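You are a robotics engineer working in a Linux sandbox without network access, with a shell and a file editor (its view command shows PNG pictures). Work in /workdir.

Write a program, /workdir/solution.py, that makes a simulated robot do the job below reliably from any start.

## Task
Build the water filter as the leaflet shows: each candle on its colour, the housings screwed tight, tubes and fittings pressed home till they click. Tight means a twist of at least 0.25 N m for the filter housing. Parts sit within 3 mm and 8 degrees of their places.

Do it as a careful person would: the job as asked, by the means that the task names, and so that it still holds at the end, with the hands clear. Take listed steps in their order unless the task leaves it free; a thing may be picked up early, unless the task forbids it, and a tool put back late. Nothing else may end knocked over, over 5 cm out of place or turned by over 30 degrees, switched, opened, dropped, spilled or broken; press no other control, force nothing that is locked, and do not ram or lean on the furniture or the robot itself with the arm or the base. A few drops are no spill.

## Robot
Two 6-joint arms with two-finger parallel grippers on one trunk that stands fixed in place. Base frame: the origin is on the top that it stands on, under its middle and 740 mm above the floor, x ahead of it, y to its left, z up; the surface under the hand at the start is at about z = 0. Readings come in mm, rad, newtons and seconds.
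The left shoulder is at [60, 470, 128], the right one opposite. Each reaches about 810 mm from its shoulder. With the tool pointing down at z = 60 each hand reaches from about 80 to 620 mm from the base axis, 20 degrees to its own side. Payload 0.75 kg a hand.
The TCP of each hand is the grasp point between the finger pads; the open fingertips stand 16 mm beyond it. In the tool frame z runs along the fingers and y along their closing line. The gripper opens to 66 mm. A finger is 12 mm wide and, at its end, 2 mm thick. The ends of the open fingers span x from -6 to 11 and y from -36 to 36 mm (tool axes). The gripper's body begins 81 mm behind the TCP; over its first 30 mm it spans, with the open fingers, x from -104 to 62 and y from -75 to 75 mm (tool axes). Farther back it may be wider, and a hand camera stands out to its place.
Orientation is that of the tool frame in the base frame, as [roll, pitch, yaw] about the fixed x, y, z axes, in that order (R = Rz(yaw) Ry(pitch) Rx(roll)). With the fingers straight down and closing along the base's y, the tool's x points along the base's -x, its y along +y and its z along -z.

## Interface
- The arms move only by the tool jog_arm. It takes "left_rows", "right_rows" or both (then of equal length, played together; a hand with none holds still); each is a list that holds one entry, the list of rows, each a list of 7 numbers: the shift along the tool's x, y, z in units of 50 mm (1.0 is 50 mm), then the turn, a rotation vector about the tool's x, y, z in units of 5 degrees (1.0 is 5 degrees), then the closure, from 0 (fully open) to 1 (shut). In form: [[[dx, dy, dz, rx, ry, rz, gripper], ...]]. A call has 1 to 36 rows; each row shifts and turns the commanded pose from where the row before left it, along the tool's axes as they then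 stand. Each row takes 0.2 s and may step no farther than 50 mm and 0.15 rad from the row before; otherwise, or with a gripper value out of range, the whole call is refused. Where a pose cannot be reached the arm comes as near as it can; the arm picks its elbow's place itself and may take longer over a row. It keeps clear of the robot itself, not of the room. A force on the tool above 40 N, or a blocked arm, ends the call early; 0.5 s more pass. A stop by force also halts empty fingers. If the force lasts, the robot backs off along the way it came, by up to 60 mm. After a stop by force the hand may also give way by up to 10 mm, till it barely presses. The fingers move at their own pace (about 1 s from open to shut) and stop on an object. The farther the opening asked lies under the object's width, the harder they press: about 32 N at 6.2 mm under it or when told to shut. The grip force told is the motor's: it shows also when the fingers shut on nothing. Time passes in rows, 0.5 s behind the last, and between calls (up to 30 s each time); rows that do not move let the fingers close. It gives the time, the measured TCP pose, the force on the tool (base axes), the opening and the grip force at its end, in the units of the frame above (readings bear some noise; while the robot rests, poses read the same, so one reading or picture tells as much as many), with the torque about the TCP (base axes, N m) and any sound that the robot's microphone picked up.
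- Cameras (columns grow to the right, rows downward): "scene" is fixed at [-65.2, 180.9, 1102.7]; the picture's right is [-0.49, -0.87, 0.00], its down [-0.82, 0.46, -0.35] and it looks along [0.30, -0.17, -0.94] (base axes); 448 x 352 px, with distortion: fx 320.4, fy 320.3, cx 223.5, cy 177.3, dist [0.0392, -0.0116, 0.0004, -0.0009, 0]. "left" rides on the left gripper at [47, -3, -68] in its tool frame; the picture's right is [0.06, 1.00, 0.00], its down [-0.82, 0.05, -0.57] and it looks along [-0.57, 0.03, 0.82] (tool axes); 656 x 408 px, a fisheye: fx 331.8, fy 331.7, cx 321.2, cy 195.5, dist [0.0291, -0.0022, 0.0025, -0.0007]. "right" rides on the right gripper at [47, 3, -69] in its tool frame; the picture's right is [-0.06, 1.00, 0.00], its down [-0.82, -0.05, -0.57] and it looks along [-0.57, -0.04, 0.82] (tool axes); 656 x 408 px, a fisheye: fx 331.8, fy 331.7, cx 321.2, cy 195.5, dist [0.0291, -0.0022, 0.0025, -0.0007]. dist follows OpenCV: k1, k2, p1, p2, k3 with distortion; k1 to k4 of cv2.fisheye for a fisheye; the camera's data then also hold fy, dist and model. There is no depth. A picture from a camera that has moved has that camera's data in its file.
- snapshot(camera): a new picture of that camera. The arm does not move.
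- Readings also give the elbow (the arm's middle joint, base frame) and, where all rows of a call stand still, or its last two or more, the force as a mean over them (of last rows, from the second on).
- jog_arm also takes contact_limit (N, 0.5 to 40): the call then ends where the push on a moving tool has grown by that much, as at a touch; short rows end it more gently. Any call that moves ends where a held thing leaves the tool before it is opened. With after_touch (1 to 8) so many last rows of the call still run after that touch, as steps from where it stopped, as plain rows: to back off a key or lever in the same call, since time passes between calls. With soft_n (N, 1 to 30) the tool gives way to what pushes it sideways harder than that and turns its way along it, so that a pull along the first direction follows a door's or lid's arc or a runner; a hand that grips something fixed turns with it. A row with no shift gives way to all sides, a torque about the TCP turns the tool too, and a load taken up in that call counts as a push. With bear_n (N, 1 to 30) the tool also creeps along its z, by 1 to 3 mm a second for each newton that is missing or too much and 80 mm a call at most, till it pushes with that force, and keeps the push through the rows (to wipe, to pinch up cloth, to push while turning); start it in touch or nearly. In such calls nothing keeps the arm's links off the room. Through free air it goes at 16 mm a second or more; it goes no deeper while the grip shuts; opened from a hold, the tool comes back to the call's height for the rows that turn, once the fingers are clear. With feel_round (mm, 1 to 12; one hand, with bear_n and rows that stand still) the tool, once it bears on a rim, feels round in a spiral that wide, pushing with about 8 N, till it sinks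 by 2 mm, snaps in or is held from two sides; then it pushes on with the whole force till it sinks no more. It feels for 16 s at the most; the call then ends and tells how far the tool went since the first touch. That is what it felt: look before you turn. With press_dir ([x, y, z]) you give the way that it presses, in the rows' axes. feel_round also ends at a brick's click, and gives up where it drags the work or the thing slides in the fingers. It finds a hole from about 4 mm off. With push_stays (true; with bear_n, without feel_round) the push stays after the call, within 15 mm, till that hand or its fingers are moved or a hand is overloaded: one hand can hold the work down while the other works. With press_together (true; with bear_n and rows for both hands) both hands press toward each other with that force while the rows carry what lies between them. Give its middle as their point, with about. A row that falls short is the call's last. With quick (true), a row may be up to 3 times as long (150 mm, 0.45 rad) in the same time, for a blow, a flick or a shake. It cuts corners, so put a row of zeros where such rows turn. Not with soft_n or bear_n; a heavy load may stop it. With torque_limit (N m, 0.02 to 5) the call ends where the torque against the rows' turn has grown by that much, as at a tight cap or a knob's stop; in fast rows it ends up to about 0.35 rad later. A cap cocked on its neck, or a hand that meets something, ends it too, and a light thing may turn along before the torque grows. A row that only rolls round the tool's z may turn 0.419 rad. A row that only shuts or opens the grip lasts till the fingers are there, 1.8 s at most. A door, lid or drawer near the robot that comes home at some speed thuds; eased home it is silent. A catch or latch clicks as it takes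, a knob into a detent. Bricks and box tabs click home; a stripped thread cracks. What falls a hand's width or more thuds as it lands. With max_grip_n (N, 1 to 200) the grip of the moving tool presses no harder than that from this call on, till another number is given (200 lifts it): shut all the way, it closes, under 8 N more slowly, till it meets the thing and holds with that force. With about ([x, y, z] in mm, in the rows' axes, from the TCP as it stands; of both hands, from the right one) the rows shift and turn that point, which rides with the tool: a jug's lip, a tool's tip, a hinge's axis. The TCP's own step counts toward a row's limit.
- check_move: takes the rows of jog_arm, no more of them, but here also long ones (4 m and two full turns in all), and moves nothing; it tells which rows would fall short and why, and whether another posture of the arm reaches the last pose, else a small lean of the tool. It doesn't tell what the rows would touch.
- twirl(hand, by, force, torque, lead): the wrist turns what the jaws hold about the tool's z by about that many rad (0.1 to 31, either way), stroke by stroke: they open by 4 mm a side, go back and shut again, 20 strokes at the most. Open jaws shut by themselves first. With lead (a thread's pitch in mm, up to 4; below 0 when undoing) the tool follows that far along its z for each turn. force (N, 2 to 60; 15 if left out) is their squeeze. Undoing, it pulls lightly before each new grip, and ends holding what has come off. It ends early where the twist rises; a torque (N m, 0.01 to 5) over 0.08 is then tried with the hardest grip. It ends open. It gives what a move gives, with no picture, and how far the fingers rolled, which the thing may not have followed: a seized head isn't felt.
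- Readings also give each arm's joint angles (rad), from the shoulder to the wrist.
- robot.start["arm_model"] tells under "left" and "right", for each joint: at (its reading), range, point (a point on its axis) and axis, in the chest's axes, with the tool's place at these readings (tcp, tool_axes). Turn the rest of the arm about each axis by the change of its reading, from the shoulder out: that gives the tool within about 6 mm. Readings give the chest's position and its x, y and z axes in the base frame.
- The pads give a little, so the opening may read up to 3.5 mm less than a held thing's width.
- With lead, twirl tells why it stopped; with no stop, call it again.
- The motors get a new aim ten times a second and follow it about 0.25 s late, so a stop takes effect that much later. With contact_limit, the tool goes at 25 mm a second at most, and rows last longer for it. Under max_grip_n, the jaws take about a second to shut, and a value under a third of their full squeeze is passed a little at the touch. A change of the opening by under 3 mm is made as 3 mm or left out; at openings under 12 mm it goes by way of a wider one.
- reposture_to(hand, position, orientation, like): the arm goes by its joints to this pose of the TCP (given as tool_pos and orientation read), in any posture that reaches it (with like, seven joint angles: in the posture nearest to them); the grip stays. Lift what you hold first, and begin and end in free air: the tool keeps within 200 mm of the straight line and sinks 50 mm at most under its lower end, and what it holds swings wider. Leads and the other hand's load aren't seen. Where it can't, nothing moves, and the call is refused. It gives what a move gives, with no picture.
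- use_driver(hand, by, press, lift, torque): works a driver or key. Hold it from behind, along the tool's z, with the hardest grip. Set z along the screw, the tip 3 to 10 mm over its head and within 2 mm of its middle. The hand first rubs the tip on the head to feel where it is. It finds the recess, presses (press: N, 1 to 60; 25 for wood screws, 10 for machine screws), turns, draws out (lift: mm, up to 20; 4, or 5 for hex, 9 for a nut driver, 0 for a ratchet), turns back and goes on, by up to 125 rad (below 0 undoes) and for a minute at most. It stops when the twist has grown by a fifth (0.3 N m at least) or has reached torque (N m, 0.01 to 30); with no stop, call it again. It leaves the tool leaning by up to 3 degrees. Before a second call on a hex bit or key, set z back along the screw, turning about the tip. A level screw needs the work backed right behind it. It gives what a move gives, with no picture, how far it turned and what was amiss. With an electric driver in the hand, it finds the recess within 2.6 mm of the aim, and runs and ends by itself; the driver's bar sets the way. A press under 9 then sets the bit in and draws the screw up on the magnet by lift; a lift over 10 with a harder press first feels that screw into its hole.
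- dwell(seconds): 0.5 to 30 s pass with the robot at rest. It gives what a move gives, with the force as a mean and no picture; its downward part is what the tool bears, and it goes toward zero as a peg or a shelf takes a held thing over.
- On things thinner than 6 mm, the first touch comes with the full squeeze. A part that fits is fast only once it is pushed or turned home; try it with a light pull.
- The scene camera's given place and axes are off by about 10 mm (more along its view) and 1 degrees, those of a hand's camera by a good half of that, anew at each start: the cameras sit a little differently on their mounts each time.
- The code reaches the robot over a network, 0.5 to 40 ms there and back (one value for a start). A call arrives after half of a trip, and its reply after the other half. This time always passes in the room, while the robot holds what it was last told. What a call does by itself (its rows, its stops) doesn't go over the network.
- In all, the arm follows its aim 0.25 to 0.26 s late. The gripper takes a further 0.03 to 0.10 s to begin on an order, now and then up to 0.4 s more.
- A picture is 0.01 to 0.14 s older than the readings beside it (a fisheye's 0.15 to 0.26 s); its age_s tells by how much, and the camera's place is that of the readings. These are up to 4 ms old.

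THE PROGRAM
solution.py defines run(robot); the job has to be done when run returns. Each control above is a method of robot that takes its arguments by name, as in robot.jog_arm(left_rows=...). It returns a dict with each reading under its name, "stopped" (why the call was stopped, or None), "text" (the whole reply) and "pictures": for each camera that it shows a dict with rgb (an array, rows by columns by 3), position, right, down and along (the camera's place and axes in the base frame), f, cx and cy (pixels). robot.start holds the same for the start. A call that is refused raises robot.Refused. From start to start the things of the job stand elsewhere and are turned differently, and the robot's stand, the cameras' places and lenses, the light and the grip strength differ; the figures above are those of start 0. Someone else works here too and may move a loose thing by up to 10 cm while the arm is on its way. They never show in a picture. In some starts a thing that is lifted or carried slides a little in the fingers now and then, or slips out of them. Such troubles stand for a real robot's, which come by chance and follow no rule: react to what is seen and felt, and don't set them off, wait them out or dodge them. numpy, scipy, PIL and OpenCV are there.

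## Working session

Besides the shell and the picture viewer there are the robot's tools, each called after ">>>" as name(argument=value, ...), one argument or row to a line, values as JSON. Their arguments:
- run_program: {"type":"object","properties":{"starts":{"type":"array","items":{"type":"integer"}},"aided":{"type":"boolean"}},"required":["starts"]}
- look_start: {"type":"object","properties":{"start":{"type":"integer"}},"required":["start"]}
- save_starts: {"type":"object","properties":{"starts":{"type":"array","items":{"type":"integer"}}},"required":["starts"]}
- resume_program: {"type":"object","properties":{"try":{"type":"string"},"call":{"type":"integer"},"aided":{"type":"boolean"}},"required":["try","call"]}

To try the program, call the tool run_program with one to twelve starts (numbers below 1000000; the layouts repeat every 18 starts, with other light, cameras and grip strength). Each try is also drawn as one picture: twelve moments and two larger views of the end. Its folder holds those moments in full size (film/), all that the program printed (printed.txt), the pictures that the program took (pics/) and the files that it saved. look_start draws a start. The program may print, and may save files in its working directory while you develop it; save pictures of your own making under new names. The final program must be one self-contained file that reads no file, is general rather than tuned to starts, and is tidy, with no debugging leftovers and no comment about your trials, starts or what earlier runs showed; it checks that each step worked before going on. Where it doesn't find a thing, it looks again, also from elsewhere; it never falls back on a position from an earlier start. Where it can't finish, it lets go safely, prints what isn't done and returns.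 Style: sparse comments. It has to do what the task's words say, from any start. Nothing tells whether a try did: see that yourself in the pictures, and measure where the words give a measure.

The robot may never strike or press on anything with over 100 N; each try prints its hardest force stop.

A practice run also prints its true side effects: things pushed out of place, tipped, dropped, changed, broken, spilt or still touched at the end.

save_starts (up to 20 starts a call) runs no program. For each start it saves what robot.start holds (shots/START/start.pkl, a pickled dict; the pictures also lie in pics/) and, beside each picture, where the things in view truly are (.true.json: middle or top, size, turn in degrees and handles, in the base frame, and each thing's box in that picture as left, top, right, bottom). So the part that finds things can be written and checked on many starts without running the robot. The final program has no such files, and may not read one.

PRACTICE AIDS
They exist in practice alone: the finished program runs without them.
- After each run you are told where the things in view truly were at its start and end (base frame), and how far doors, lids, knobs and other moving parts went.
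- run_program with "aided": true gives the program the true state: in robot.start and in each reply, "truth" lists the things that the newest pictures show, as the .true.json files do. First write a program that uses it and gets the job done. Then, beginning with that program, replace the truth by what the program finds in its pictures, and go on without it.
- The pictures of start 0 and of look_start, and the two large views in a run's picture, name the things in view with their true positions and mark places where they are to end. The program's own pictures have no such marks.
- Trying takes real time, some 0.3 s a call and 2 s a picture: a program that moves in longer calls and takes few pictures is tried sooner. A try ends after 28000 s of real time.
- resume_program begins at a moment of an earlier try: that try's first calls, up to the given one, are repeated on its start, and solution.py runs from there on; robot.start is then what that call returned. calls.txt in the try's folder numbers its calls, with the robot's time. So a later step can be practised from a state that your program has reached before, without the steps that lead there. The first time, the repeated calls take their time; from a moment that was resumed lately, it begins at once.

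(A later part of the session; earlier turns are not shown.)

```bash
cd /workdir && cat src/e_room.py
```

```text
# ---------------------------------------------------------------- the work place

def posts_at(T, posts):
    posts = np.array(posts, float)
    feet, tops = apply(T, posts[:, [0, 1, 3]]), apply(T, posts[:, [0, 1, 4]])
    return np.c_[(feet + tops)[:, :2] / 2, posts[:, 2], np.sort([feet[:, 2], tops[:, 2]], 0).T]


class Part:
    def __init__(self, name):
        self.name, self.sort, self.kind = name, name.split()[-1], KINDS[name]
        self.T = self.hold = self.width = self.source = self.place = None
        self.moved = self.lost = self.fallen = self.fitted = self.done = False
        self.slide, self.model, self.tried, self.relays, self.mishaps = np.eye(4), None, [], 0, 0

    def posts(self, T=None):
        return posts_at(self.T if T is None else T, self.kind.posts)

    def points(self):
        return np.concatenate([circle([x, y, z], r, 8 if r > 10 else 3, None).points for x, y, r, *ends in self.kind.posts for z in ends])

    def middle(self, T):
        return pose(p=apply(T, self.points()).mean(0))

    def lowest(self, T):
        posts = self.posts(T)
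        return (posts[:, 3] - posts[:, 2] * np.sin(np.radians(tilt_of(T)))).min()

    def lies(self, T):
        """Notes where the part has come to lie; a round one is given the frame whose y axis is level."""
        if self.sort == 'candle' and tilt_of(T) > 100:
            T = T @ shift(z=75) @ turn('y', 180)
        if self.sort not in FLAT and tilt_of(T) > 8:
            T = upright(T[:3, 3], np.degrees(np.arctan2(T[1, 2], T[0, 2]))) @ turn('y', tilt_of(T))
        self.T, self.lost, self.fallen = T, False, True
        self.model = FALLEN[self.name].model if tilt_of(T) > 20 else None


def block(xs, ys, zs):
    return np.array(np.meshgrid(*(np.linspace(a, b, int(abs(b - a) / 22) + 2) for a, b in (xs, ys, zs)))).reshape(3, -1).T


BODY = np.concatenate([block((-20, 20), (-77, 77), (-75, -105)), block((-38, 30), (-17, 17), (-87, -135)),
                       block((45, 62), (-10, 10), (-68, -97)), block((-30, 30), (-30, 30), (-160, -225))[::2],
                       apply(shift(-98, 0, -95) @ turn('y', 27), block((0, 40), (-26, 26), (0, -34)))])


def hand_points(width):
    points = []
    for z in (15, 5, -8, -22, -38, -55, -72):
        back, front = np.interp(z, (-72, -55, 15), (-20, -28, -1.2)), np.interp(z, (-72, -55, -38, 15), (20, 30, 20, 8.7))
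        faces = np.interp(z, (-55, 15), (6.5, 0)), np.interp(z, (-55, -38, 15), (28, 25, 2))
        points += [(x, side * (width / 2 + y), z) for x in np.linspace(back, front, 3) for y in faces for side in (-1, 1)]
    return np.r_[points, BODY]


CELL, CLUTTER = 4, 22.
CELLS = np.stack(np.meshgrid(np.arange(-40, 720, CELL), np.arange(-720, 400, CELL), 0., indexing='ij'), -1)[:, :, 0]


class Room:
    """What is known of the things on the table."""

    def __init__(self, arms):
        self.parts = [Part(name) for name, kind in KINDS.items() for _ in range(kind.count)]
        self.fixed = [(0, 0, 55, 0, 100), (0, 0, 28, 0, 600)] + [(*arm.points[0, :2], 60, 0, 150) for arm in arms]
        self.wall = self.leaflet = self.head = None
        self.rack_yaw = self.tray_yaw = 0.
        self.head_lost = False
        self.ground = np.full(CELLS.shape[:2], PLATE)
        for arm in arms:
            arm.elbow_room = partial(self.elbow_room, arm)

    def standing(self, without):
        return [part for part in self.parts if part.T is not None and part.hold is None and not part.lost and part is not without]

    def posts(self, without=None):
        return np.concatenate([self.fixed, posts_at(self.head, HEAD_POSTS), *(part.posts() for part in self.standing(without))])

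    def screens(self, without=None):
        """The fitted parts, as posts that hide what lies behind them."""
        return [post + ([0, 0, -2.5, 0, -11] if part.name == 'housing' else [0, 0, 1, 0, 0])
                for part in self.parts if part.fitted and part.name != 'ring' and part is not without for post in part.posts()]

    def assembly(self, eye):
        """The edges of the head and of the housings that are tight on it."""
        housings = [placed(bowl_model, part.place) for part in self.parts if part.done and part.name == 'housing']
        return head_model(eye) + [edge for model in housings for edge in model(eye)]

    def move_head(self, T):
        T = upright(T[:3, 3] * [1, 1, 0], yaw_of(T))
        for part in self.parts:
            if part.fitted:
                part.T = T @ inv(self.head) @ part.T
        self.head = T

    def gaps(self, points, posts):
        across = np.hypot(points[:, :1] - posts[:, 0], points[:, 1:2] - posts[:, 1]) - posts[:, 2]
        over = np.maximum(posts[:, 3] - points[:, 2:], points[:, 2:] - posts[:, 4])
        gaps = (np.hypot(across.clip(0), over.clip(0)) + np.maximum(across, over).clip(None, 0)).min(1)
        if self.wall is not None:
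            gaps = np.minimum(gaps, 4 - apply(inv(self.wall), points)[:, 0])
        if self.leaflet is not None:
            x, y, z = apply(inv(self.leaflet[0] @ turn('y', 26)), points).T
            gaps = np.minimum(gaps, np.max([-x, np.abs(y) - self.leaflet[1], z - 295], 0))
        return gaps

    def on_plate(self, points, margin=0.):
        x, y, _ = apply(inv(self.head), points).T
        return (np.abs(x + 25.3) < 65 + margin) & (np.abs(y) < 170 + margin)

    def map_ground(self, pictures, colour='wood'):
        """Notes where the table is bare, or shows only this colour."""
        cells, seen, bare = CELLS.reshape(-1, 3), False, False
        for picture in pictures:
            local = apply(inv(picture.camera), CELLS)
            colours, shown = picture.sample(picture.project(local)), picture.shows(local.reshape(-1, 3)).reshape(self.ground.shape)
            seen, bare = seen | shown, bare | shown & (np.maximum(tint(colours, 'wood'), tint(colours, colour)) > .3)
        bare = cv2.medianBlur(np.uint8(bare), 5) > 0
        self.ground[seen] = np.where(bare, 0, CLUTTER)[seen]
        self.ground.flat[self.on_plate(cells) | (self.gaps(cells, np.array(self.fixed)) < 0)] = PLATE

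    def bare_spots(self):
        """Some spots of bare table, each with the room round it."""
        room = CELL * cv2.distanceTransform(np.uint8(self.ground == 0), cv2.DIST_L2, 3)
        room = np.minimum(room, 50 + room / 10) - np.abs(CELLS - np.clip(CELLS, (150, -480, 0), (450, 150, 0))).sum(2)
        for _ in range(7):
            spot = CELLS.reshape(-1, 3)[room.argmax()]
            yield spot, room.max()
            room[np.linalg.norm(CELLS - spot, axis=2) < 80] = -np.inf

    def spare(self, T, hand, posts, low=False):
        """The least room that the hand has at T, less a margin that grows toward the wrist. Low poses go by the mapped ground."""
        points, ground = apply(T, hand), np.where(hand[:, 2] < -45, 35, -np.inf)
        if low:
            cells = np.clip(np.round((points - CELLS[0, 0])[:, :2] / CELL), 0, np.subtract(self.ground.shape, 1)).astype(int)
            ground = np.where(hand[:, 2] < 0, self.ground[tuple(cells.T)] - 3, -np.inf)
        return (np.minimum(self.gaps(points, posts), points[:, 2] - ground) - np.interp(hand[:, 2], (-90, 15), (8, 1.5))).min()

    def elbow_room(self, arm, q):
        return (self.gaps(arm.bones(q), np.array(self.fixed[:2])) - np.repeat([20, 45], [2, 5])).min()

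    def update(self, picture):
        """Takes over the places of the loose parts that a picture shows, and returns these parts."""
        picture, sightings, seen = picture.behind(self.screens()), [], []
        loose = [part for part in self.parts if not (part.fitted or part.fallen) and part.hold is None and part.kind.mark]
        for name, kind in {part.name: part.kind for part in loose}.items():
            for T in candidates(picture, kind):
                found = refine(picture, kind.model, T, spread((8, 8, 2), (.5, .5, 10)), (6, 3, 2), kind.nudges, .8)
                whole = sum(len(edge.points) for edge in kind.model(apply(inv(found.T), picture.camera[:3, 3])))
                if found.hits > .55 * whole and apart(found.T, picture.camera) < 340:
                    sightings.append((found.hits / whole, name, found.T))
        sightings.sort(key=lambda s: -s[0])
        sightings = [s for k, s in enumerate(sightings) if all(apart(s[2], t[2]) > (44 if s[1] == t[1] == 'tube' else 24) for t in sightings[:k])]
        for limit in (30, 140, np.inf):
            for sighting in list(sightings):
                distances = {part: 150 if part.T is None else apart(part.T, sighting[2]) for part in loose
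                             if part.name == sighting[1] and part not in seen}
                part = min(distances, key=distances.get, default=None)
                if part and distances[part] < min(limit, 151):
                    part.T = sighting[2]
                    seen.append(part)
                    sightings = [s for s in sightings if s is not sighting]
        rings = [part.T for part in seen if part.name == 'ring']
        if len(rings) > 1:
            self.rack_yaw = np.degrees(np.arctan2(*(rings[0] - rings[1])[1::-1, 3]))
        for T in rings:
            T[:] = upright(T[:3, 3], self.rack_yaw)
        self.read_tray(seen)
        return seen

    def confirm(self, picture, part):
        """Whether a part that was let go of is still about where it was left."""
        model = spout_model if part.name == 'spout' else part.kind.model
        nudges = [turn('z', yaw) for yaw in (8, -8, 16, -16, 24, -24)] + around(5)
        found = refine(picture.behind(self.screens(part)), model, part.T, spread((5, 5, 2), (2, 2, 10)), (8, 5, 3, 2), nudges, .6)
        log(' confirm', picture.n, dg(inv(part.T) @ found.T), found.hits, found.tried)
        if found.hits > max(.55 * found.tried, 25):
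            part.T = found.T
            return True
        return False

    def blinds(self, part):
        """All that is known to stand about, as posts that may hide a part."""
        others = [other.posts() + [0, 0, 1.5, 0, 0] for other in self.standing(part)]
        return np.concatenate([self.fixed, posts_at(self.head, PLATE_POSTS), *others])

    def may_lie(self, part, spot):
        ours = spot[1] < 230 or part.sort in IN_TRAY
        return ours and self.gaps(spot[None], np.array(self.fixed))[0] > -10

    def sight_fallen(self, picture, part):
        """The likely poses of a fallen part in a picture, the best one first."""
        fallen, picture = FALLEN[part.name], picture.behind(self.blinds(part))
        guesses = [T for T in [part.T, *candidates(picture, part.kind)[:2]] if T is not None and self.may_lie(part, T[:3, 3])]
        blobs = sorted((blob for blob in picture.blobs(fallen.colour, 60, PLATE) if len(blob) < 15000), key=len, reverse=True)
        for tilt in fallen.tilts:
            height = -part.lowest(turn('y', tilt) @ shift(z=-fallen.middle))
            spots = [(picture.on_level(blob.mean(0), ground + height), ground) for blob in blobs for ground in (0, PLATE)]
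            spots = [spot for spot, ground in spots if self.on_plate(spot, ground - 10) == (ground > 0) and self.may_lie(part, spot)]
            guesses += fallen_candidates(picture, fallen, tilt, [spot for spot in spots if apart(pose(p=spot), picture.camera) < 300][:6])
        fits = [refine(picture, fallen.model, T, spread(10, 12), (8, 5, 3, 2)) for T in guesses]
        others = [other.middle(other.T) for other in self.standing(part) if other.name == part.name]
        fits = [found for found in fits if merit(found) > 12 and all(apart(part.middle(found.T), other) > 16 for other in others)]
        return sorted(fits, key=merit, reverse=True)

    def at_rest(self, part, T):
        """The pose nearest to T in which a part lies still on the table or on the head."""
        axis, rests = (T[:3, 0], (0, 180)) if part.sort in FLAT else (T[:3, 2], FALLEN[part.name].rests)
        middle, change = part.middle(T), min(np.radians(rests) - np.arccos(axis[2].clip(-1, 1)), key=abs)
        T = middle @ pose(rot(change * unit(np.cross(UP, axis)))) @ inv(middle) @ T
        return shift(z=PLATE * self.on_plate(middle[:3, 3]) - part.lowest(T)) @ T

    def pin_down(self, pictures, part):
        """The pose of a fallen part that agrees best with several pictures; one in which it lies still counts for more."""
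        model, guesses, probes, fits = FALLEN[part.name].model, [], [(0, 0, 0), (0, 0, 25), (0, 25 * (part.sort in FLAT), 0)], []
        for found in sorted((found for picture in pictures for found in self.sight_fallen(picture, part)), key=merit, reverse=True):
            if all(np.abs(apply(found.T, probes) - apply(T, probes)).max() > 6 for T in guesses):
                guesses.append(found.T)
        pictures = [picture.behind(self.blinds(part)) for picture in pictures]

        def fitted(T, sigma):
            local = inv(part.middle(T)) @ T
            views = [(picture, picture.camera, placed(model, local)) for picture in pictures]
            T = fit(views, part.middle(T), sigma, (14, 8, 5, 4)).T
            return Fit(T @ local, *np.sum([fit([view], T, spread(1, .01), (5, 3, 2))[1:] for view in views], 0))

        for T in guesses[:20]:
            free = fitted(T, spread(10, 15))
            still = fitted(self.at_rest(part, free.T), spread((8, 8, .3), (.05, .05, 15)))
            fits += [(merit(free) + 6 * min(part.lowest(free.T) + 2, 0), free), (merit(still) + .2 * still.hits, still)]
        return max(fits, key=lambda scored: scored[0])[1]

    def read_tray(self, seen):
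        """The gauge and the elbow tell how their tray is turned, and where in it the spout stands."""
        gauge, elbow, spout = (next(part for part in self.parts if part.name == name) for name in ('gauge', 'elbow', 'spout'))
        if gauge in seen and elbow in seen and abs(apart(gauge.T, elbow.T) - 60.4) < 6:
            self.tray_yaw = np.degrees(np.arctan2(*(elbow.T - gauge.T)[1::-1, 3])) + 53.4
        elif elbow in seen and abs(yaw_of(turn('z', -self.tray_yaw) @ elbow.T)) > 7:
            self.tray_yaw = yaw_of(elbow.T)
        if gauge in seen:
            gauge.T = upright(gauge.T[:3, 3], self.tray_yaw)
        for part, offset in ((elbow, (51, -.8)), (gauge, (87, -49.3))):
            if part in seen and not spout.moved:
                spout.T = upright(part.T[:3, 3] * [1, 1, 0], self.tray_yaw) @ shift(*offset) @ spout.kind.rest


def apart(A, B):
    return np.linalg.norm(A[:2, 3] - B[:2, 3])


def strain(room, arm, T):
    """How awkward a pose is for an arm."""
    stretch = np.linalg.norm(T[:3, 3] - 200 * T[:3, 2] - arm.points[1])
    q = arm.joints_for(T) if stretch < 600 else None
    if q is None or arm.elbow_room(q) < 0 or q[4] < .4:
        return np.inf
    wrist, *sides = np.linalg.norm((apply(T, [(0, 0, -200), (0, 57, -49), (0, 0, -49), (0, -57, -49)]) - arm.points[1])[:, :2], axis=1)
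    excess = np.maximum([(stretch - 500) / 30, (170 - wrist) / 30, (150 - min(sides)) / 7, (.7 - abs(q[4])) / .1], 0)
    return np.sum(excess ** 2) + (q[5] / 1.2) ** 2 + q[3] ** 2


def cost(room, arm, poses, hand, posts, bound=np.inf, low=False):
    total = 0.
    for T in poses:
        spare = room.spare(T, hand, posts, low)
        total += ((max(14 - spare, 0) / 6) ** 2 + 30 * max(-spare, 0)) / len(poses)
    for T in poses:
        total += strain(room, arm, T) / len(poses) if total < bound else 0
    if total < bound and T[2, 3] < 160 and strain(room, arm, raised(arm, T, 160)) == np.inf:
        total += 50
    return total


def raised(arm, T, level):
    """T brought up to a level, and toward the shoulder or nearer to upright if it has to be."""
    T = shift(z=max(level - T[2, 3], 0)) @ T
    inward = unit((arm.points[1] - T[:3, 3] + 200 * T[:3, 2]) * [1, 1, 0])
    for _ in range(20):
        if np.linalg.norm(T[:3, 3] - 200 * T[:3, 2] - arm.points[1]) > 599.9:
            T = pose(p=5 * inward) @ T
    leaning = (pose(rot(share * np.cross(T[:3, 2], -UP)) @ T[:3, :3], T[:3, 3]) for share in (0, .2, .4, .7, 1))
    return next((U for U in leaning if arm.joints_for(U) is not None), T)


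def straight(arm, first, last):
    """Joint goals that carry the tool along a straight line; None if it cannot go there."""
    A, B = arm.true_pose(first), arm.true_pose(last)
    steps = int(np.abs(last - first).max() / .12 + apart(A, B) / 50) + 2
    way = [arm.joints_for(pose(arm.true_pose(q)[:3, :3], p)) for q, p in zip(np.linspace(first, last, steps), np.linspace(A[:3, 3], B[:3, 3], steps))]
    return None if any(q is None for q in way) or np.abs(np.diff(way, axis=0)).max() > .4 else way


def crossings(arm, start, goal):
    """Ways from above one pose to above another: the direct ones from low to high, then those round by the middle of the table."""
    for detour, level in [*product([None], range(60, 361, 30)), *product((60, 120), (180, 240, 300))]:
        corners = [raised(arm, start, level), raised(arm, goal, level)]
        if detour:
            corners[1:1] = [raised(arm, pose(p=detour * unit(([330, -200, 0] - T[:3, 3]) * [2, 1, 0])) @ T, level) for T in corners]
        if apart(corners[0], start) > 12:
            corners[:0] = [raised(arm, start, height) for height in np.linspace(start[2, 3], level, 4)[1:-1]]
        corners = [arm.joints_for(T) for T in corners]
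        if any(q is None for q in corners):
            continue
        legs = list(zip(corners, corners[1:]))
        yield [q for a, b in legs for q in np.linspace(a, b, int(np.abs((b - a) * [2.5, 2, 2, 1, 1, 1]).max() / .12) + 2)]
        lines = [straight(arm, a, b) for a, b in legs]
        if all(lines):
            yield sum(lines, [])


def leg(arm, first, last):
    """The joints on the way from one joint goal to the next."""
    A, B = arm.chain(first)[0], arm.chain(last)[0]
    way = [(A @ from_vec(share * to_vec(inv(A) @ B)), first + share * (last - first)) for share in (.2, .4, .6, .8)]
    return [q for q in (arm.solve(*step) for step in way) if q is not None]


def route(room, arm, goal, part=None):
    """Joint goals up, over and down to a pose, on the first way that is clear for the hand and what it holds; and the stride for it."""
    posts, hand, start = room.posts(part), hand_points(max(arm.width, OPEN * (1 - arm.closure))), arm.tool
    load = apply(part.hold, part.points()) if part else hand[:12]
    last, best = arm.joints_for(goal), (-12, None)
    floor = 45 if all(other.fitted for other in room.parts if other.name == 'housing') else 100
    ends = [min(room.spare(T, hand, posts), 0) for T in (start, goal)]

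    def spare(T):
        away = min(apart(T, start), apart(T, goal), 40)
        wanted = min(10, *(end + .1 * np.linalg.norm(T[:3, 3] - E[:3, 3]) * (away > 5) for end, E in zip(ends, (start, goal))))
        below = min(room.gaps(apply(T, load), posts).min(), apply(T, load)[:, 2].min() - floor) - .4 * away if away > 5 else np.inf
        return min(room.spare(T, hand, posts) - wanted, below)

    for over in crossings(arm, start, goal) if last is not None else ():
        least = np.inf
        for q in over:
            least = min(least, spare(arm.true_pose(q))) if least > best[0] else least
        if least > best[0] + 1:
            legs = leg(arm, arm.q, over[0]) + leg(arm, over[-1], last)
            least = min(least, *(spare(arm.true_pose(q)) for q in legs), *(2 * arm.elbow_room(q) for q in over + legs))
        if least > best[0] + 1:
            best = least, ([*over[:-1:2], over[-1], last], 45. if least > -1 else 12.)
        if best[0] > -1:
            break
    if best[0] < -1: log(' tight way', best[0], noway(room, arm, goal, part))  #dev
    return best[1]


def follow(arm, way):
    if way is None:
        raise Trouble('there is no clear way for the %s arm' % arm.side)
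    goals, stride = way
    if arm.drive([q for q, before in zip(goals, [arm.q] + goals) if np.abs(q - before).max() > 1e-4] or goals[-1:], stride, wait=1):
        raise Trouble('the %s arm was stopped on its way' % arm.side)


def travel(room, arm, goal, part=None):
    follow(arm, route(room, arm, goal, part))


def vantage(room, arm, spot, height=275, best_lean=0, unlike=(), sought=None):
    """A good pose from which to look down on a spot, well apart from where some pictures were taken."""
    hand, posts, best = hand_points(OPEN), room.posts(), (np.inf, None)
    target, screens = circle([*spot[:2], 8 + PLATE * room.on_plate([*spot[:2], 0])], 12, 6, None).points, room.blinds(sought)
    for lean in (0, 15, 30, -15):
        for yaw in range(-180, 180, 20):
            T = hand_at([*spot[:2], 0], yaw, lean)
            sight = T[:3, :3] @ [-.33, 0, 1]
            T[:3, 3] += sight * height / sight[2] - T[:3, :3] @ arm.mount[:3, 3]
            score = ((lean - best_lean) / 15) ** 2 + sum((max(200 - apart(T @ arm.mount, p.camera), 0) / 50) ** 2 for p in unlike)
            score += 20 * np.mean(~in_sight((T @ arm.mount)[:3, 3], target, screens)) if sought else 0
            score += cost(room, arm, [T], hand, posts, best[0] - score)
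            if score < best[0]:
                best = score, T
    return best[1] if best[0] < 70 else None
```

```bash
cd /workdir && cat src/c_arm.py; cat t7.py | head -60; cat off.py; grep -n "def tint" -A45 src/a_vision.py | head -90
```

```text
# ---------------------------------------------------------------- the arms

JOINTS = [0, 1, 3, 4, 5, 6]
DOWN = pose(np.diag([-1., 1., -1.]))
OPEN = 66.
PLAY = np.array([4.5, 7.5, 7.3, 2.4, .8, 3.6]) / 1000
STIFFNESS = np.array([320., 320., 320., 55., 55., 55.]) * 1000


def hand_at(p, yaw=0., lean=0., bank=0.):
    """Fingers down; lean swings them ahead about their closing line, bank swings them sideways."""
    return upright(p, yaw) @ turn('x', bank) @ turn('y', -lean) @ DOWN


class Arm:
    def __init__(self, robot, side):
        self.robot, self.side = robot, side
        start = robot.start
        model = start['arm_model'][side]
        self.axes = unit(np.array(model['axis'], float)[JOINTS])
        self.points = np.array(model['point'], float)[JOINTS] + start['chest position']
        self.zero = np.array(model['at'])[JOINTS]
        self.limits = np.array(model['range'])[JOINTS]
        self.home = pose(Rotation.from_matrix(np.array(model['tool_axes']).T).as_matrix(),
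                         np.add(model['tcp'], start['chest position']))
        self.offsets, self.base, self.slack = np.zeros(6), np.zeros(3), np.zeros(6)
        self.heard, self.cast, self.elbow_room = '', None, None
        self.read(start)
        self.closure = 1 - min(self.width / OPEN, 1.)
        shot = start['pictures'][side]
        axes = Rotation.from_matrix(np.array([shot['right'], shot['down'], shot['along']]).T).as_matrix()
        self.mount = inv(self.tool) @ pose(axes, shot['position'])

    def links(self, q):
        T, axes, points = np.eye(4), [], []
        for axis, point, angle in zip(self.axes, self.points, q - self.zero):
            axes.append(T[:3, :3] @ axis)
            points.append(apply(T, point))
            R = rot(axis * angle)
            T = T @ pose(R, point - R @ point)
        return T @ self.home, np.array(axes), np.array(points)

    def chain(self, q):
        T, axes, points = self.links(q)
        return T, np.c_[np.cross(axes, T[:3, 3] - points), axes].T

    def bones(self, q):
        """Both ends of the crook of the upper arm, and points along the forearm."""
        _, axes, points = self.links(q)
        crook = points[1] + .98 * rot(-.2 * axes[1]) @ (points[2] - points[1])
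        return np.r_[[crook - 38 * axes[1], crook + 38 * axes[1]], np.linspace(points[2], points[4], 5)]

    def solve(self, T, q):
        for _ in range(40):
            now, J = self.chain(q)
            miss = np.r_[T[:3, 3] - now[:3, 3], 200 * rotvec(T[:3, :3] @ now[:3, :3].T)]
            if np.abs(miss).max() < .005:
                return q
            J[3:] *= 200
            step = np.linalg.solve(J.T @ J + 4 * np.eye(6), J.T @ miss)
            q = q + step * min(1., .5 / np.abs(step).max())
        return None

    def true_pose(self, q):
        return pose(p=self.base) @ self.chain(q + self.offsets)[0]

    def joints_for(self, T):
        """Joint readings that put the fingers at T, elbow up and wrist unflipped; None if there are none."""
        T = pose(p=-self.base) @ T
        wrist = T[:3, 3] - 200 * T[:3, 2] - self.points[1]
        heading = np.arctan2(wrist[1], wrist[0])
        sign = self.axes[0, 2]
        twist = (heading - np.arctan2(-T[0, 1], T[1, 1]) + np.pi) % (2 * np.pi) - np.pi
        q = self.solve(T, np.array([sign * heading, 0, 1.6, 0, 1.4, sign * twist]))
        if q is None:
            return None
        q = q - self.offsets
        inside = (q > self.limits[:, 0] + .04).all() and (q < self.limits[:, 1] - .04).all()
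        return q if inside and q[4] > .3 and abs(q[3]) < 1.45 and self.elbow_room(q) > -7 else None

    def read(self, reply):
        self.reply = reply
        told = pose(Rotation.from_euler('xyz', reply[self.side + '_orientation']).as_matrix(), reply[self.side + '_tool_pos'])
        coarse = np.array(reply[self.side + '_joint angles'])[JOINTS]
        q = self.solve(told, coarse)
        self.q = coarse if q is None or np.abs(q - coarse).max() > .01 else q
        self.width = reply[self.side + '_gripper_width']
        self.force, self.torque = np.array(reply[self.side + '_force']), np.array(reply[self.side + '_torque'])
        self.heard += reply.get('heard') or ''

    @property
    def tool(self):
        return self.true_pose(self.q)

    def jog(self, rows, **options):
        for k in range(0, len(rows), 36):
            self.read(self.robot.jog_arm(**{self.side + '_rows': [rows[k:k + 36]]}, **options))
            if self.reply['stopped']:
                break
        return self.reply

    def still(self, n):
        return [[0., 0., 0., 0., 0., 0., self.closure]] * n

    def rows(self, A, B, stride):
        way, spin = B[:3, 3] - A[:3, 3], rotvec(A[:3, :3].T @ B[:3, :3])
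        n = max(1, int(np.ceil(max(np.linalg.norm(way) / stride, np.linalg.norm(spin) / .14))))
        return [[*map(float, (A[:3, :3] @ rot(spin * k / n)).T @ way / n / 50), *map(float, np.degrees(spin) / n / 5), self.closure]
                for k in range(n)]

    def drive(self, goals, stride, wait=0, **options):
        """Runs through joint goals in straight lines, taking up the play that friction leaves in each joint."""
        before, aim = self.q, self.chain(self.q + self.slack)[0]
        q, slack, rows = self.q, self.slack, []
        for goal in goals:
            (A, _), (B, J) = self.chain(q), self.chain(goal)
            ending = np.linalg.lstsq(J, np.r_[B[:3, 3] - A[:3, 3], rotvec(B[:3, :3] @ A[:3, :3].T)], rcond=None)[0]
            moves = np.abs(ending) > 4e-4
            slack = np.where(moves, np.sign(ending) * np.maximum(PLAY, np.sign(ending) * slack), slack)
            target = self.chain(goal + slack)[0]
            rows += self.rows(aim, target, stride)
            q, aim = goal, target
        self.jog(rows + self.still(wait), **options)
        ran = np.abs(self.q - before) > .002
        left = np.clip(q + slack - self.q, -1.6 * PLAY, 1.6 * PLAY)
        self.slack = np.where(ran & moves, np.sign(ending) * PLAY, left)
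        if self.reply['stopped']:
            self.slack = np.zeros(6)
        return self.reply['stopped']

    def move(self, *path, stride=40., wait=0, **options):
        goals = [self.joints_for(T) for T in path]
        if any(goal is None for goal in goals):
            raise Trouble('a pose is out of reach')
        return self.drive(goals, stride, wait, **options)

    def reach(self, *path, **options):
        if self.move(*path, **options):
            raise Trouble('the %s arm was stopped' % self.side)

    def back_off(self, distance):
        """Draws back along the fingers, as far as the arm can."""
        way = (self.tool @ shift(z=-share * distance) for share in (1, .8, .6, .4, .2))
        self.move(next((T for T in way if self.joints_for(T) is not None), self.tool), stride=10)

    def push(self, rows, **options):
        self.jog(self.still(rows), **options)
        self.slack = np.zeros(6)

    def bear(self, force, point):
        """Winds the soft joints up so that a point of the tool pushes with this force alone."""
        T, J = self.chain(self.q)
        wanted = np.r_[force + self.force, np.cross(T[:3, :3] @ point, force) + 1000 * self.torque]
        self.jog(self.rows(T, self.chain(self.q + J.T @ wanted / STIFFNESS)[0], 3.))
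        self.slack = np.zeros(6)

    def may_go(self, T):
        """Whether the robot lets the hand come down to T, which it may refuse beside its own plinth."""
        inward = (self.points[1] - T[:3, 3]) * [1, 1, 0]
        if np.linalg.norm(inward) > 230:
            return True
        T = pose(p=3 * unit(inward) - 2 * UP) @ T
        goals = [self.joints_for(goal) for goal in (shift(z=200 - T[2, 3]) @ T, T @ shift(z=-50), T)]
        if any(q is None for q in goals):
            return False
        poses = [self.chain(q)[0] for q in (*np.linspace(self.q, goals[0], 4), *goals[1:])]
        rows = [[*map(float, to_vec(inv(a) @ b) / spread(50, 5)), .4] for a, b in zip(poses, poses[1:])]
        return 'fall short' not in self.robot.check_move(**{self.side + '_rows': [rows]})['text']

    def settle(self, T, tip=(0, 0, 15), within=.5, height=1., tries=8):
        """Brings a point of the tool to where pose T puts it; small errors are left to the finer wrist joints."""
        tip = np.asarray(tip, float)
        for k in range(tries):
            now = self.tool
            miss = np.r_[apply(T, tip) - apply(now, tip), rotvec(T[:3, :3] @ now[:3, :3].T)]
            if np.hypot(*miss[:2]) < within and abs(miss[2]) < height and np.linalg.norm(miss[3:]) < .02:
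                return True
            J = self.chain(self.q + self.offsets)[1]
            J[:3] += np.cross(J[3:].T, now[:3, :3] @ tip).T
            weight = np.array([1, 1, .6 * within / height, 30, 30, 30])
            J, miss = J * weight[:, None], miss * weight
            best = None
            for used in ([3, 4], [3, 4, 5], [0, 3, 4, 5], [1, 3, 4, 5], [2, 3, 4, 5], [1, 2, 3, 4, 5], [0, 1, 2, 3, 4, 5]):
                step = np.zeros(6)
                step[used] = np.linalg.lstsq(J[:, used], miss, rcond=None)[0]
                cost = np.sum((J @ step - miss) ** 2) + np.sum((J[:, used] * .0008) ** 2)
                if best is None or cost < best[0]:
                    best = cost, step
            if self.drive([self.q + min(.7 if k > 1 else 1, .12 / np.abs(best[1]).max()) * best[1]], 10.):
                return False
        return False

    def grip(self, width, **options):
        self.closure = float(np.clip(1 - width / OPEN, 0, 1))
        self.jog(self.still(2), **options)
        return self.width

    def look(self, masked=True):
        self.jog(self.still(1))
        reply = self.robot.snapshot(camera=self.side)
        self.heard += reply.get('heard') or ''
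        picture = Picture(reply['pictures'][self.side], self.tool, self.mount, self.width, self.cast)
        picture.q = self.q
        if masked:
            picture.mask_fingers()
        return picture
from idx import *
import re
def solids(rs,zs,rb,rv,z0,ln):
    a=np.radians(np.linspace(-30,80,10))
    return [lathe((rv,z0),(rv,33)),lathe(*zip(rs*np.cos(a),zs+rs*np.sin(a)),n=40),apply(BARREL,lathe((rb,0),(rb,ln-3.4),(rb-.8,ln)))]
def model(x,stem): return body('amber',.9,*solids(*x),*[lathe((4.6,-1),(4.6,22))]*stem)
V=[]; pads=shift(4,0,7)
for s,n,lean,side in ((75,1166,50,2),(76,1032,50,2),(77,2005,40,0),(80,1800,50,2),(75,1234,50,2),(76,1067,50,2)):
    p=PP(('031_start%d'%s,n)); h=HOLDS['elbow']._replace(**LYING['elbow'][side]); V.append([p,p.tool@inv(grasp_pose(h,h.yaws[0],-lean,0,h.spots[0])),1,'flip'])
for f in sorted(glob.glob('runs/030*/log.txt')):
    run=f.split('/')[1]; sec=open(f).read().split('===== elbow')[1]; n=int(re.search(r' hand (\d+)',sec)[1]); p=PP((run,n)); J=J_at(run,n)
    T=J.room.head@shift(20,147.9+6,56); H=inv(p.tool)@T; H[1,3]-=apply(H,[0,0,33])[1]; V.append([p,p.tool@H,1,'hand'])
for f in sorted(glob.glob('runs/031*/log.txt')):
    run=f.split('/')[1]; sec=open(f).read().split('===== elbow')[1].split('=====')[0]
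    for m in list(re.finditer(r' lies (\d+) \[(.*?)\].*\n(?:.*\n){1,3}? track (\d+)',sec))[:2]:
        p=PP((run,int(m[3]))); J=J_at(run,int(m[3])); part=next(q for q in J.room.parts if q.name=='elbow'); part.lost=True
        g=J.room.sight_fallen(p,part)
        if g: V.append([p,g[0].T,1,'lying'])
c=shift(0,7,30)
def score(x,upd=False):
    tot={}
    for v in V:
        f=refine(v[0],placed(model(x,v[2]),inv(c)),v[1]@c,spread(1.5,3),(10,6,3,2) if upd else (4,3,2))
        if upd: v[1]=f.T@inv(c)
        tot[v[3]]=tot.get(v[3],0)+np.array(f[1:])
    return {k:round(a/b,3) for k,(a,b) in tot.items()}
x=np.array([8.3,33,8,8.1,21.5,22.4]); print(len(V),score(x,True)); best=sum(score(x).values())
for it in range(3):
    for i in range(6):
        for d in (1,-1):
            while True:
                y=x.copy(); y[i]+=d*(.2,.4,.2,.2,.6,.4)[i]; s=sum(score(y).values())
                if s>best+.003: best,x=s,y
                else: break
    print(x,score(x,True)); best=sum(score(x).values())
mont([show(v[0],[(v[1],model(x,1))],2.5,(apply(v[1],[0,7,24]),75)) for v in V[0:4:3]+V[6:18:3]+V[18::5][:2]],4,'v/a.png')
from sol import *
import pickle,glob
from mont import mont
np.set_printoptions(precision=2, suppress=True, linewidth=200)
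def load(f): return pickle.load(open(f,'rb'))
def dg(T):
    x = to_vec(T); return np.r_[x[:3], np.degrees(x[3:])]
_C={}
def cast(run,side):
    if (run,side) not in _C:
        ds=[d for d in map(load,sorted(glob.glob(f'/workdir/runs/{run}/p00[0-5]*.pkl'))) if d['side']==side][1:6]
        _C[run,side]=np.median([Picture(d['data'],0,0,0).cast for d in ds],0) if ds else None
    return _C[run,side]
def P(run,n):
    d=load(glob.glob(f'/workdir/runs/{run}*/p{n:04d}.pkl')[0]); p=Picture(d['data'],d['tool'],d['mount'],d['width'],cast(run,d['side'])); p.q=d['q']; p.truth=d['truth']; p.side=d['side']; p.n=n; p.mask_fingers(); return p
def show(p,items=(),scale=1,crop=None,reach=2):
    im=cv2.resize(np.ascontiguousarray(p.data['rgb'][...,::-1]),None,fx=scale,fy=scale,interpolation=cv2.INTER_CUBIC)
    def dots(uv,col):
        for q in (np.asarray(uv).reshape(-1,2)+.5)*scale-.5:
            if 0<=q[0]<im.shape[1]-1 and 0<=q[1]<im.shape[0]-1: im[int(q[1]):int(q[1])+2,int(q[0]):int(q[0])+2]=col
    for T,model in items:
        Tc=inv(p.camera)@T
        if not callable(model): dots(p.project(apply(Tc,model)),(255,0,255)); continue
        for e in model(inv(Tc)[:3,3]):
            dots(p.project(apply(Tc,e.points)),(0,0,255)); dots(p.trace(Tc,e,reach)[1],(0,255,0))
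    if crop is not None:
        c,h=crop; c=np.asarray(c,float)
        if len(c)==3: c=p.project(apply(inv(p.camera),c))
        im=cv2.getRectSubPix(im,(int(2*h*scale),int(2*h*scale)),tuple(float(round(v*scale))+.5 for v in c))
    cv2.putText(im,str(p.n),(3,14),0,.5,(0,255,255),1)
    return im
def rect(p,T,ax,ay,rx,ry,s=2,step=20):
    X,Y=np.meshgrid(np.arange(rx[0],rx[1],1/s),np.arange(ry[0],ry[1],1/s))
    Q=X[...,None]*np.array(ax,float)+Y[...,None]*np.array(ay,float)
    uv=p.project(apply(inv(p.camera)@T,Q)).astype(np.float32)
    im=cv2.remap(np.ascontiguousarray(p.data['rgb'][...,::-1]),uv,None,cv2.INTER_CUBIC)
    ov=im.copy()
    for x in np.arange(np.ceil(rx[0]/step)*step,rx[1],step):
        u=int((x-rx[0])*s); cv2.line(ov,(u,0),(u,9999),(0,255,0),1); cv2.putText(im,'%d'%x,(u+1,10),0,.33,(0,0,255),1)
    for y in np.arange(np.ceil(ry[0]/step)*step,ry[1],step):
        v=int((y-ry[0])*s); cv2.line(ov,(0,v),(9999,v),(0,255,0),1); cv2.putText(im,'%d'%y,(1,v-1),0,.33,(0,0,255),1)
    return cv2.addWeighted(im,.8,ov,.2,0)
def job(f):
    n,arms,room,parts=load(glob.glob(f)[0]); J=Job.__new__(Job)
    for side in arms:
        a=Arm.__new__(Arm); vars(a).update(arms[side]); a.q=a.zero; a.width=66; setattr(J,side,a)
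    J.room=Room([J.right,J.left]); vars(J.room).update(room)
    for p,d in zip(J.room.parts,parts): vars(p).update(d); p.name=p.name.replace('lost ',''); p.kind=KINDS[p.name]
    J.loads={J.right:None,J.left:None}; J.busy=None; J.robot=type('R',(),dict(n=0,t=0))
    return J
if __name__=='__main__':
    import sys
    mont([show(P(sys.argv[1],int(n))) for n in sys.argv[3:]],int(sys.argv[2]),'/workdir/v/a.png')
def J_at(run,n):
    fs=[f for f in sorted(glob.glob(f'/workdir/runs/{run}/s[0-9]*.pkl')) if int(f[-8:-4])<=n]; return job(fs[-1])
88:def tint(colours, name):
89-    """How well white-balanced colours match a named material, from 0 to 1."""
90-    if name is None:
91-        return np.ones(colours.shape[:-1], np.float32)
92-    flat = np.maximum(colours, 1e-3).astype(np.float32).reshape(-1, 1, 3)
93-    h, s, v = np.moveaxis(cv2.cvtColor(flat, cv2.COLOR_RGB2HSV).reshape(colours.shape), -1, 0)
94-    hue, sat, val = TINTS[name]
95-    fit = 1. if hue is None else ramp(np.abs((h - hue[0] + 180) % 360 - 180), hue[1] + hue[2], hue[1])
96-    for x, edges in ((s, sat), (v, val)):
97-        for none, full in edges:
98-            fit = fit * ramp(x, none, full)
99-    return fit
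100-
101-
102-TINTS = {
103-    'blue': ((218, 18, 8), [(.25, .5)], [(.12, .2)]),
104-    'green': ((135, 25, 8), [(.2, .4)], [(.08, .15)]),
105-    'teal': ((180, 16, 8), [(.25, .45)], [(.08, .15)]),
106-    'petrol': ((180, 22, 10), [(.15, .3)], [(.04, .08)]),
107-    'cream': ((42, 10, 8), [(.08, .17), (.48, .38)], [(.35, .5)]),
108-    'yellow': ((45, 8, 5), [(.55, .7)], [(.25, .4)]),
109-    'ochre': ((45, 9, 5), [(.3, .45)], [(.05, .1)]),
110-    'orange': ((20, 7, 4), [(.62, .74)], [(.15, .28)]),
111-    'amber': ((20, 11, 5), [(.4, .6)], [(.12, .22)]),
112-    'glass': ((215, 25, 15), [(.02, .1), (.55, .45)], [(.3, .42)]),
113-    'red': ((2, 10, 8), [(.35, .55)], [(.2, .32)]),
114-    'wood': ((27, 8, 8), [(.25, .4)], [(.12, .2)]),
115-    'black': (None, [(.4, .25)], [(.42, .3)]),
116-    'dark': (None, [], [(.4, .28)]),
117-    'grey': (None, [(.25, .14)], [(.3, .42)]),
118-    'white': (None, [(.2, .1)], [(.45, .65)]),
119-}
120-
121-Edge = namedtuple('Edge', 'points tangents outward inner outer')
122-Fit = namedtuple('Fit', 'T hits tried')
123-
124-
125-def line(a, b, outward, n, inner, outer=None):
126-    a, b = np.array(a, float), np.array(b, float)
127-    points = a + np.linspace(0, 1, n)[:, None] * (b - a)
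128-    return Edge(points, np.tile(unit(b - a), (n, 1)), np.tile(np.array(outward, float), (n, 1)), inner, outer)
129-
130-
131-def circle(centre, radius, n, inner, outer=None, hole=False):
132-    a = np.arange(n) * 2 * np.pi / n
133-    out = np.c_[np.cos(a), np.sin(a), 0 * a]
```

```bash
cd /workdir && cat bed.py; cat ev.py; cat t6.py; cat idx.py
```

```text
from idx import *
import sys,time
Arm.may_go=lambda a,T:True
import os; ONLY=os.environ.get("ONLY","").split()
E=[];seen=set()
for e in load('ev029.pkl'):
    k=(e['run'],e['name'],*np.round((np.array(e['t']['centre']) if e['t'] else e['p'])[:2]/(6 if e['t'] else 40)))
    if k not in seen and e['name'].split()[-1] in sys.argv[1].split(',') and (e['t'] and (e['t']['tilt']>5 or e['t']['foot_top_z'][0]<2) or e['name'] in('knob','gauge')): seen.add(k); E.append(e)
if ONLY: E=[e for e in E if "%s/%d"%(e["run"][-2:],e["ns"][-1]) in ONLY]
def setup(e):
    J=J_at(e['run'],e['ns'][0]); R=J.room
    ps=[p for p in R.parts if p.name==e['name'] and not p.done]
    if e['name']!='bung': ps.sort(key=lambda p:np.inf if p.T is None else np.linalg.norm(p.T[:3,3]-J.right.points[1]))
    for p in ps[1:]:
        if p.lost or p.fallen or p.T is not None and np.linalg.norm(p.T[:2,3]-e['p'][:2])<25: p.T=None
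    for p in R.parts:
        if p.done and not p.fitted: p.T=None
    ps[0].T=None
    return J,ps[0]
def case(e):
    J,part=setup(e); R=J.room; name=e['name']; t=e['t']; run=e['run']
    t0=time.time(); ps=[PP((run,n)) for n in e['ns']]; M=FALLEN[name].model
    k=2 if name in('bung','knob') else 1.5 if name in('elbow','gauge') else .8
    try: f=R.pin_down(ps,part)
    except ValueError: return '%s none'%ps[-1].n,None
    c=part.middle(f.T)[:3,3]
    s='%s %.2f>%.2f/%d t%.0f>%.0f'%(ps[-1].n,e['hits']/e['tried'],f.hits/max(f.tried,1),f.tried,e['tilt'],tilt_of(f.T))+('(%d)'%t['tilt'] if t else '')+' z%.0f'%part.lowest(f.T)
    im=cv2.resize(show(ps[1],[(f.T,M)],k,(c,64/k)),(128,128))
    if len(sys.argv)>2:
        R.map_ground(ps,FALLEN[name].colour); part.lies(f.T); place=dict(STEPS)[name]
        a=min([J.right]+[J.left]*(part.sort in IN_TRAY),key=lambda a:np.linalg.norm(c-a.points[1])) if name!='elbow' else J.left
        J.loads[J.right]=R.parts[-1] if name=='elbow' else None
        w=J.plan(a,part,seats(part,place)); s+=' %s %.0f'%(a.side[0],w.effort)
        if w.effort>40: w=J.plan(a,part,J.rests(a,part),True); s+='/%.0f'%w.effort+(' %.0f,%.0f t%.0f'%(*(R.head@w.place)[:2,3],tilt_of(w.place)) if w.hold else '')
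    return s,im
if __name__=='__main__':
    from multiprocessing import Pool
    t0=time.time(); out=Pool(2).map(case,E,1)
    print(' | '.join(s for s,_ in out),'%.0fs each'%((time.time()-t0)*2/len(E)))
    mont([im for _,im in out if im is not None],10,'v/a.png')
from idx import *
import re
def events(pre):
    out=[]
    for d in sorted(glob.glob(f'runs/{pre}_start*')):
        run=d[5:]; ns=sorted(k[1] for k in IDX if k[0]==run)
        for sec in open(d+'/log.txt').read().split('===== ')[1:]:
            m=re.match(r'([a-z ]+) (\d+)',sec); name,n0=m[1],int(m[2]); s=None
            for l in sec.split('\n'):
                if l.startswith(' sought'): s=int(l.split()[1])
                if l.startswith(' lies'):
                    m=re.match(r' lies (\d+) \[(.*?)\] (\S+) (\S+) (\d+) (\d+)',l); n=int(m[1]); p=np.array(m[2].split(),float)
                    pn=[k for k in ns if s<=k<=n]
                    ts=[t for t in IDX[run,pn[-1]]['truth'] if TN.get(name,name) in t['name']]
                    t=min(ts,key=lambda t:np.linalg.norm(apply(frame(run),t['centre'])[:2]-p[:2]),default=None)
                    if t and np.linalg.norm(apply(frame(run),t['centre'])[:2]-p[:2])>70: t=None
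                    out.append(dict(run=run,name=name,n0=n0,ns=pn,p=p,tilt=float(m[3]),low=float(m[4]),hits=int(m[5]),tried=int(m[6]),t=t))
    return out
if __name__=='__main__':
    import sys
    E=events(sys.argv[1]); pickle.dump(E,open('ev%s.pkl'%sys.argv[1],'wb'))
    from collections import Counter
    print(Counter(e['name'].split()[-1] for e in E))
    for sort in 'ring candle bung housing tube gauge elbow knob'.split():
        seen=set(); L=[]
        for e in E:
            if e['name'].endswith(sort) and e['t']:
                k=(e['run'],*np.round(np.array(e['t']['centre'])/4))
                if k not in seen: seen.add(k); L.append('%d@%d>%.0f'%(e['t']['tilt'],e['t']['foot_top_z'][0],e['tilt']))
        print(sort,' '.join(L))
from idx import *
ims=[];ims2=[]
for s,n,lean,side in ((75,1166,50,2),(76,1032,50,2),(77,2005,40,0),(80,1800,50,2)):
    p=PP(('031_start%d'%s,n)); pads=shift(4,0,7); best=None
    h=HOLDS['elbow']._replace(**LYING['elbow'][side]); G=grasp_pose(h,h.yaws[0],-lean,0,h.spots[0])
    for tn,L in (('orange',ims),('amber',ims2)):
        model=placed(body(tn,.9,*ELBOW,lathe((4.6,-1),(4.6,22))),inv(pads)@inv(G))
        fs=[refine(p,model,p.tool@pads@shift(x,0,z)@turn('y',a),spread((2,.7,2),(1,4,1)),(16,10,6,3,2)) for a in (0,10,20,30,-10) for x,z in ((0,0),(-2,3))]
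        f=max(fs,key=lambda f:f.hits)
        print(s,tn,dg(inv(p.tool@pads)@f.T),f.hits,f.tried,[f.hits for f in fs])
        L.append(show(p,[(f.T,model)],3)[270:620,780:1180])
mont(ims+ims2,4,'v/a.png')
from off import *
import os
IDX=load('idx.pkl') if os.path.exists('idx.pkl') else {}
if __name__=='__main__':
    for f in sorted(glob.glob('runs/02[4-9]_start*/p[0-9]*.pkl')+glob.glob('runs/0[3-9]*_start*/p[0-9]*.pkl')):
        k=(f.split('/')[1],int(f[-8:-4]))
        if k not in IDX:
            d=load(f); IDX[k]=dict(cam=d['tool']@d['mount'],tool=d['tool'],width=d['width'],truth=d['truth'] or [],side=d['side'])
    pickle.dump(IDX,open('idx.pkl','wb')); print(len(IDX))
def views(name,maxd=250,cond=lambda t:True):
    out=[]
    for k,v in IDX.items():
        for t in v['truth']:
            if name in t['name'] and cond(t):
                c=apply(inv(v['cam']),t['centre']); d=np.linalg.norm(c)
                if d<maxd and c[2]>0 and abs(c[0]/c[2])<1.2 and -.62<c[1]/c[2]<.3: out.append((k,t,d))
    return out
def PP(k):
    d=load(f'/workdir/runs/{k[0]}/p{k[1]:04d}.pkl'); p=Picture(d['data'],d['tool'],d['mount'],d['width'],cast(k[0],d['side'])); p.q=d['q']; p.truth=d['truth']; p.side=d['side']; p.n='%s/%d'%(k[0][9:],k[1]); p.mask_fingers(); return p
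def true_T(t,c,tiltx=0):
    return upright(t['centre'],t['yaw']+90)@turn('x',tiltx)@pose(p=-np.array(c,float))
TN={'cream candle':'sediment','black candle':'carbon','green candle':'mineral'}
_F={}
def frame(run):
    "my frame <- true frame"
    if run not in _F:
        J=job(sorted(glob.glob(f'runs/{run}/s0*.pkl'))[0]); ts=[t for k,v in IDX.items() if k[0]==run and k[1]<61 for t in v['truth']]; a=[];b=[]
        for p in J.room.parts:
            c=[t['centre'][:2] for t in ts if TN.get(p.name,p.name) in t['name']]
            if p.T is not None and c and p.sort not in('elbow','spout'):
                c=min(c,key=lambda c:np.linalg.norm(c-p.T[:2,3]))
                if np.linalg.norm(c-p.T[:2,3])<25: a.append(c); b.append(p.T[:2,3])
        a=np.c_[a,np.zeros(len(a))]; x=least_squares(lambda x:(apply(upright([*x[:2],0],x[2]),a)[:,:2]-b).ravel(),[0,0,0],loss='soft_l1').x
        _F[run]=upright([*x[:2],0],x[2])
    return _F[run]
```

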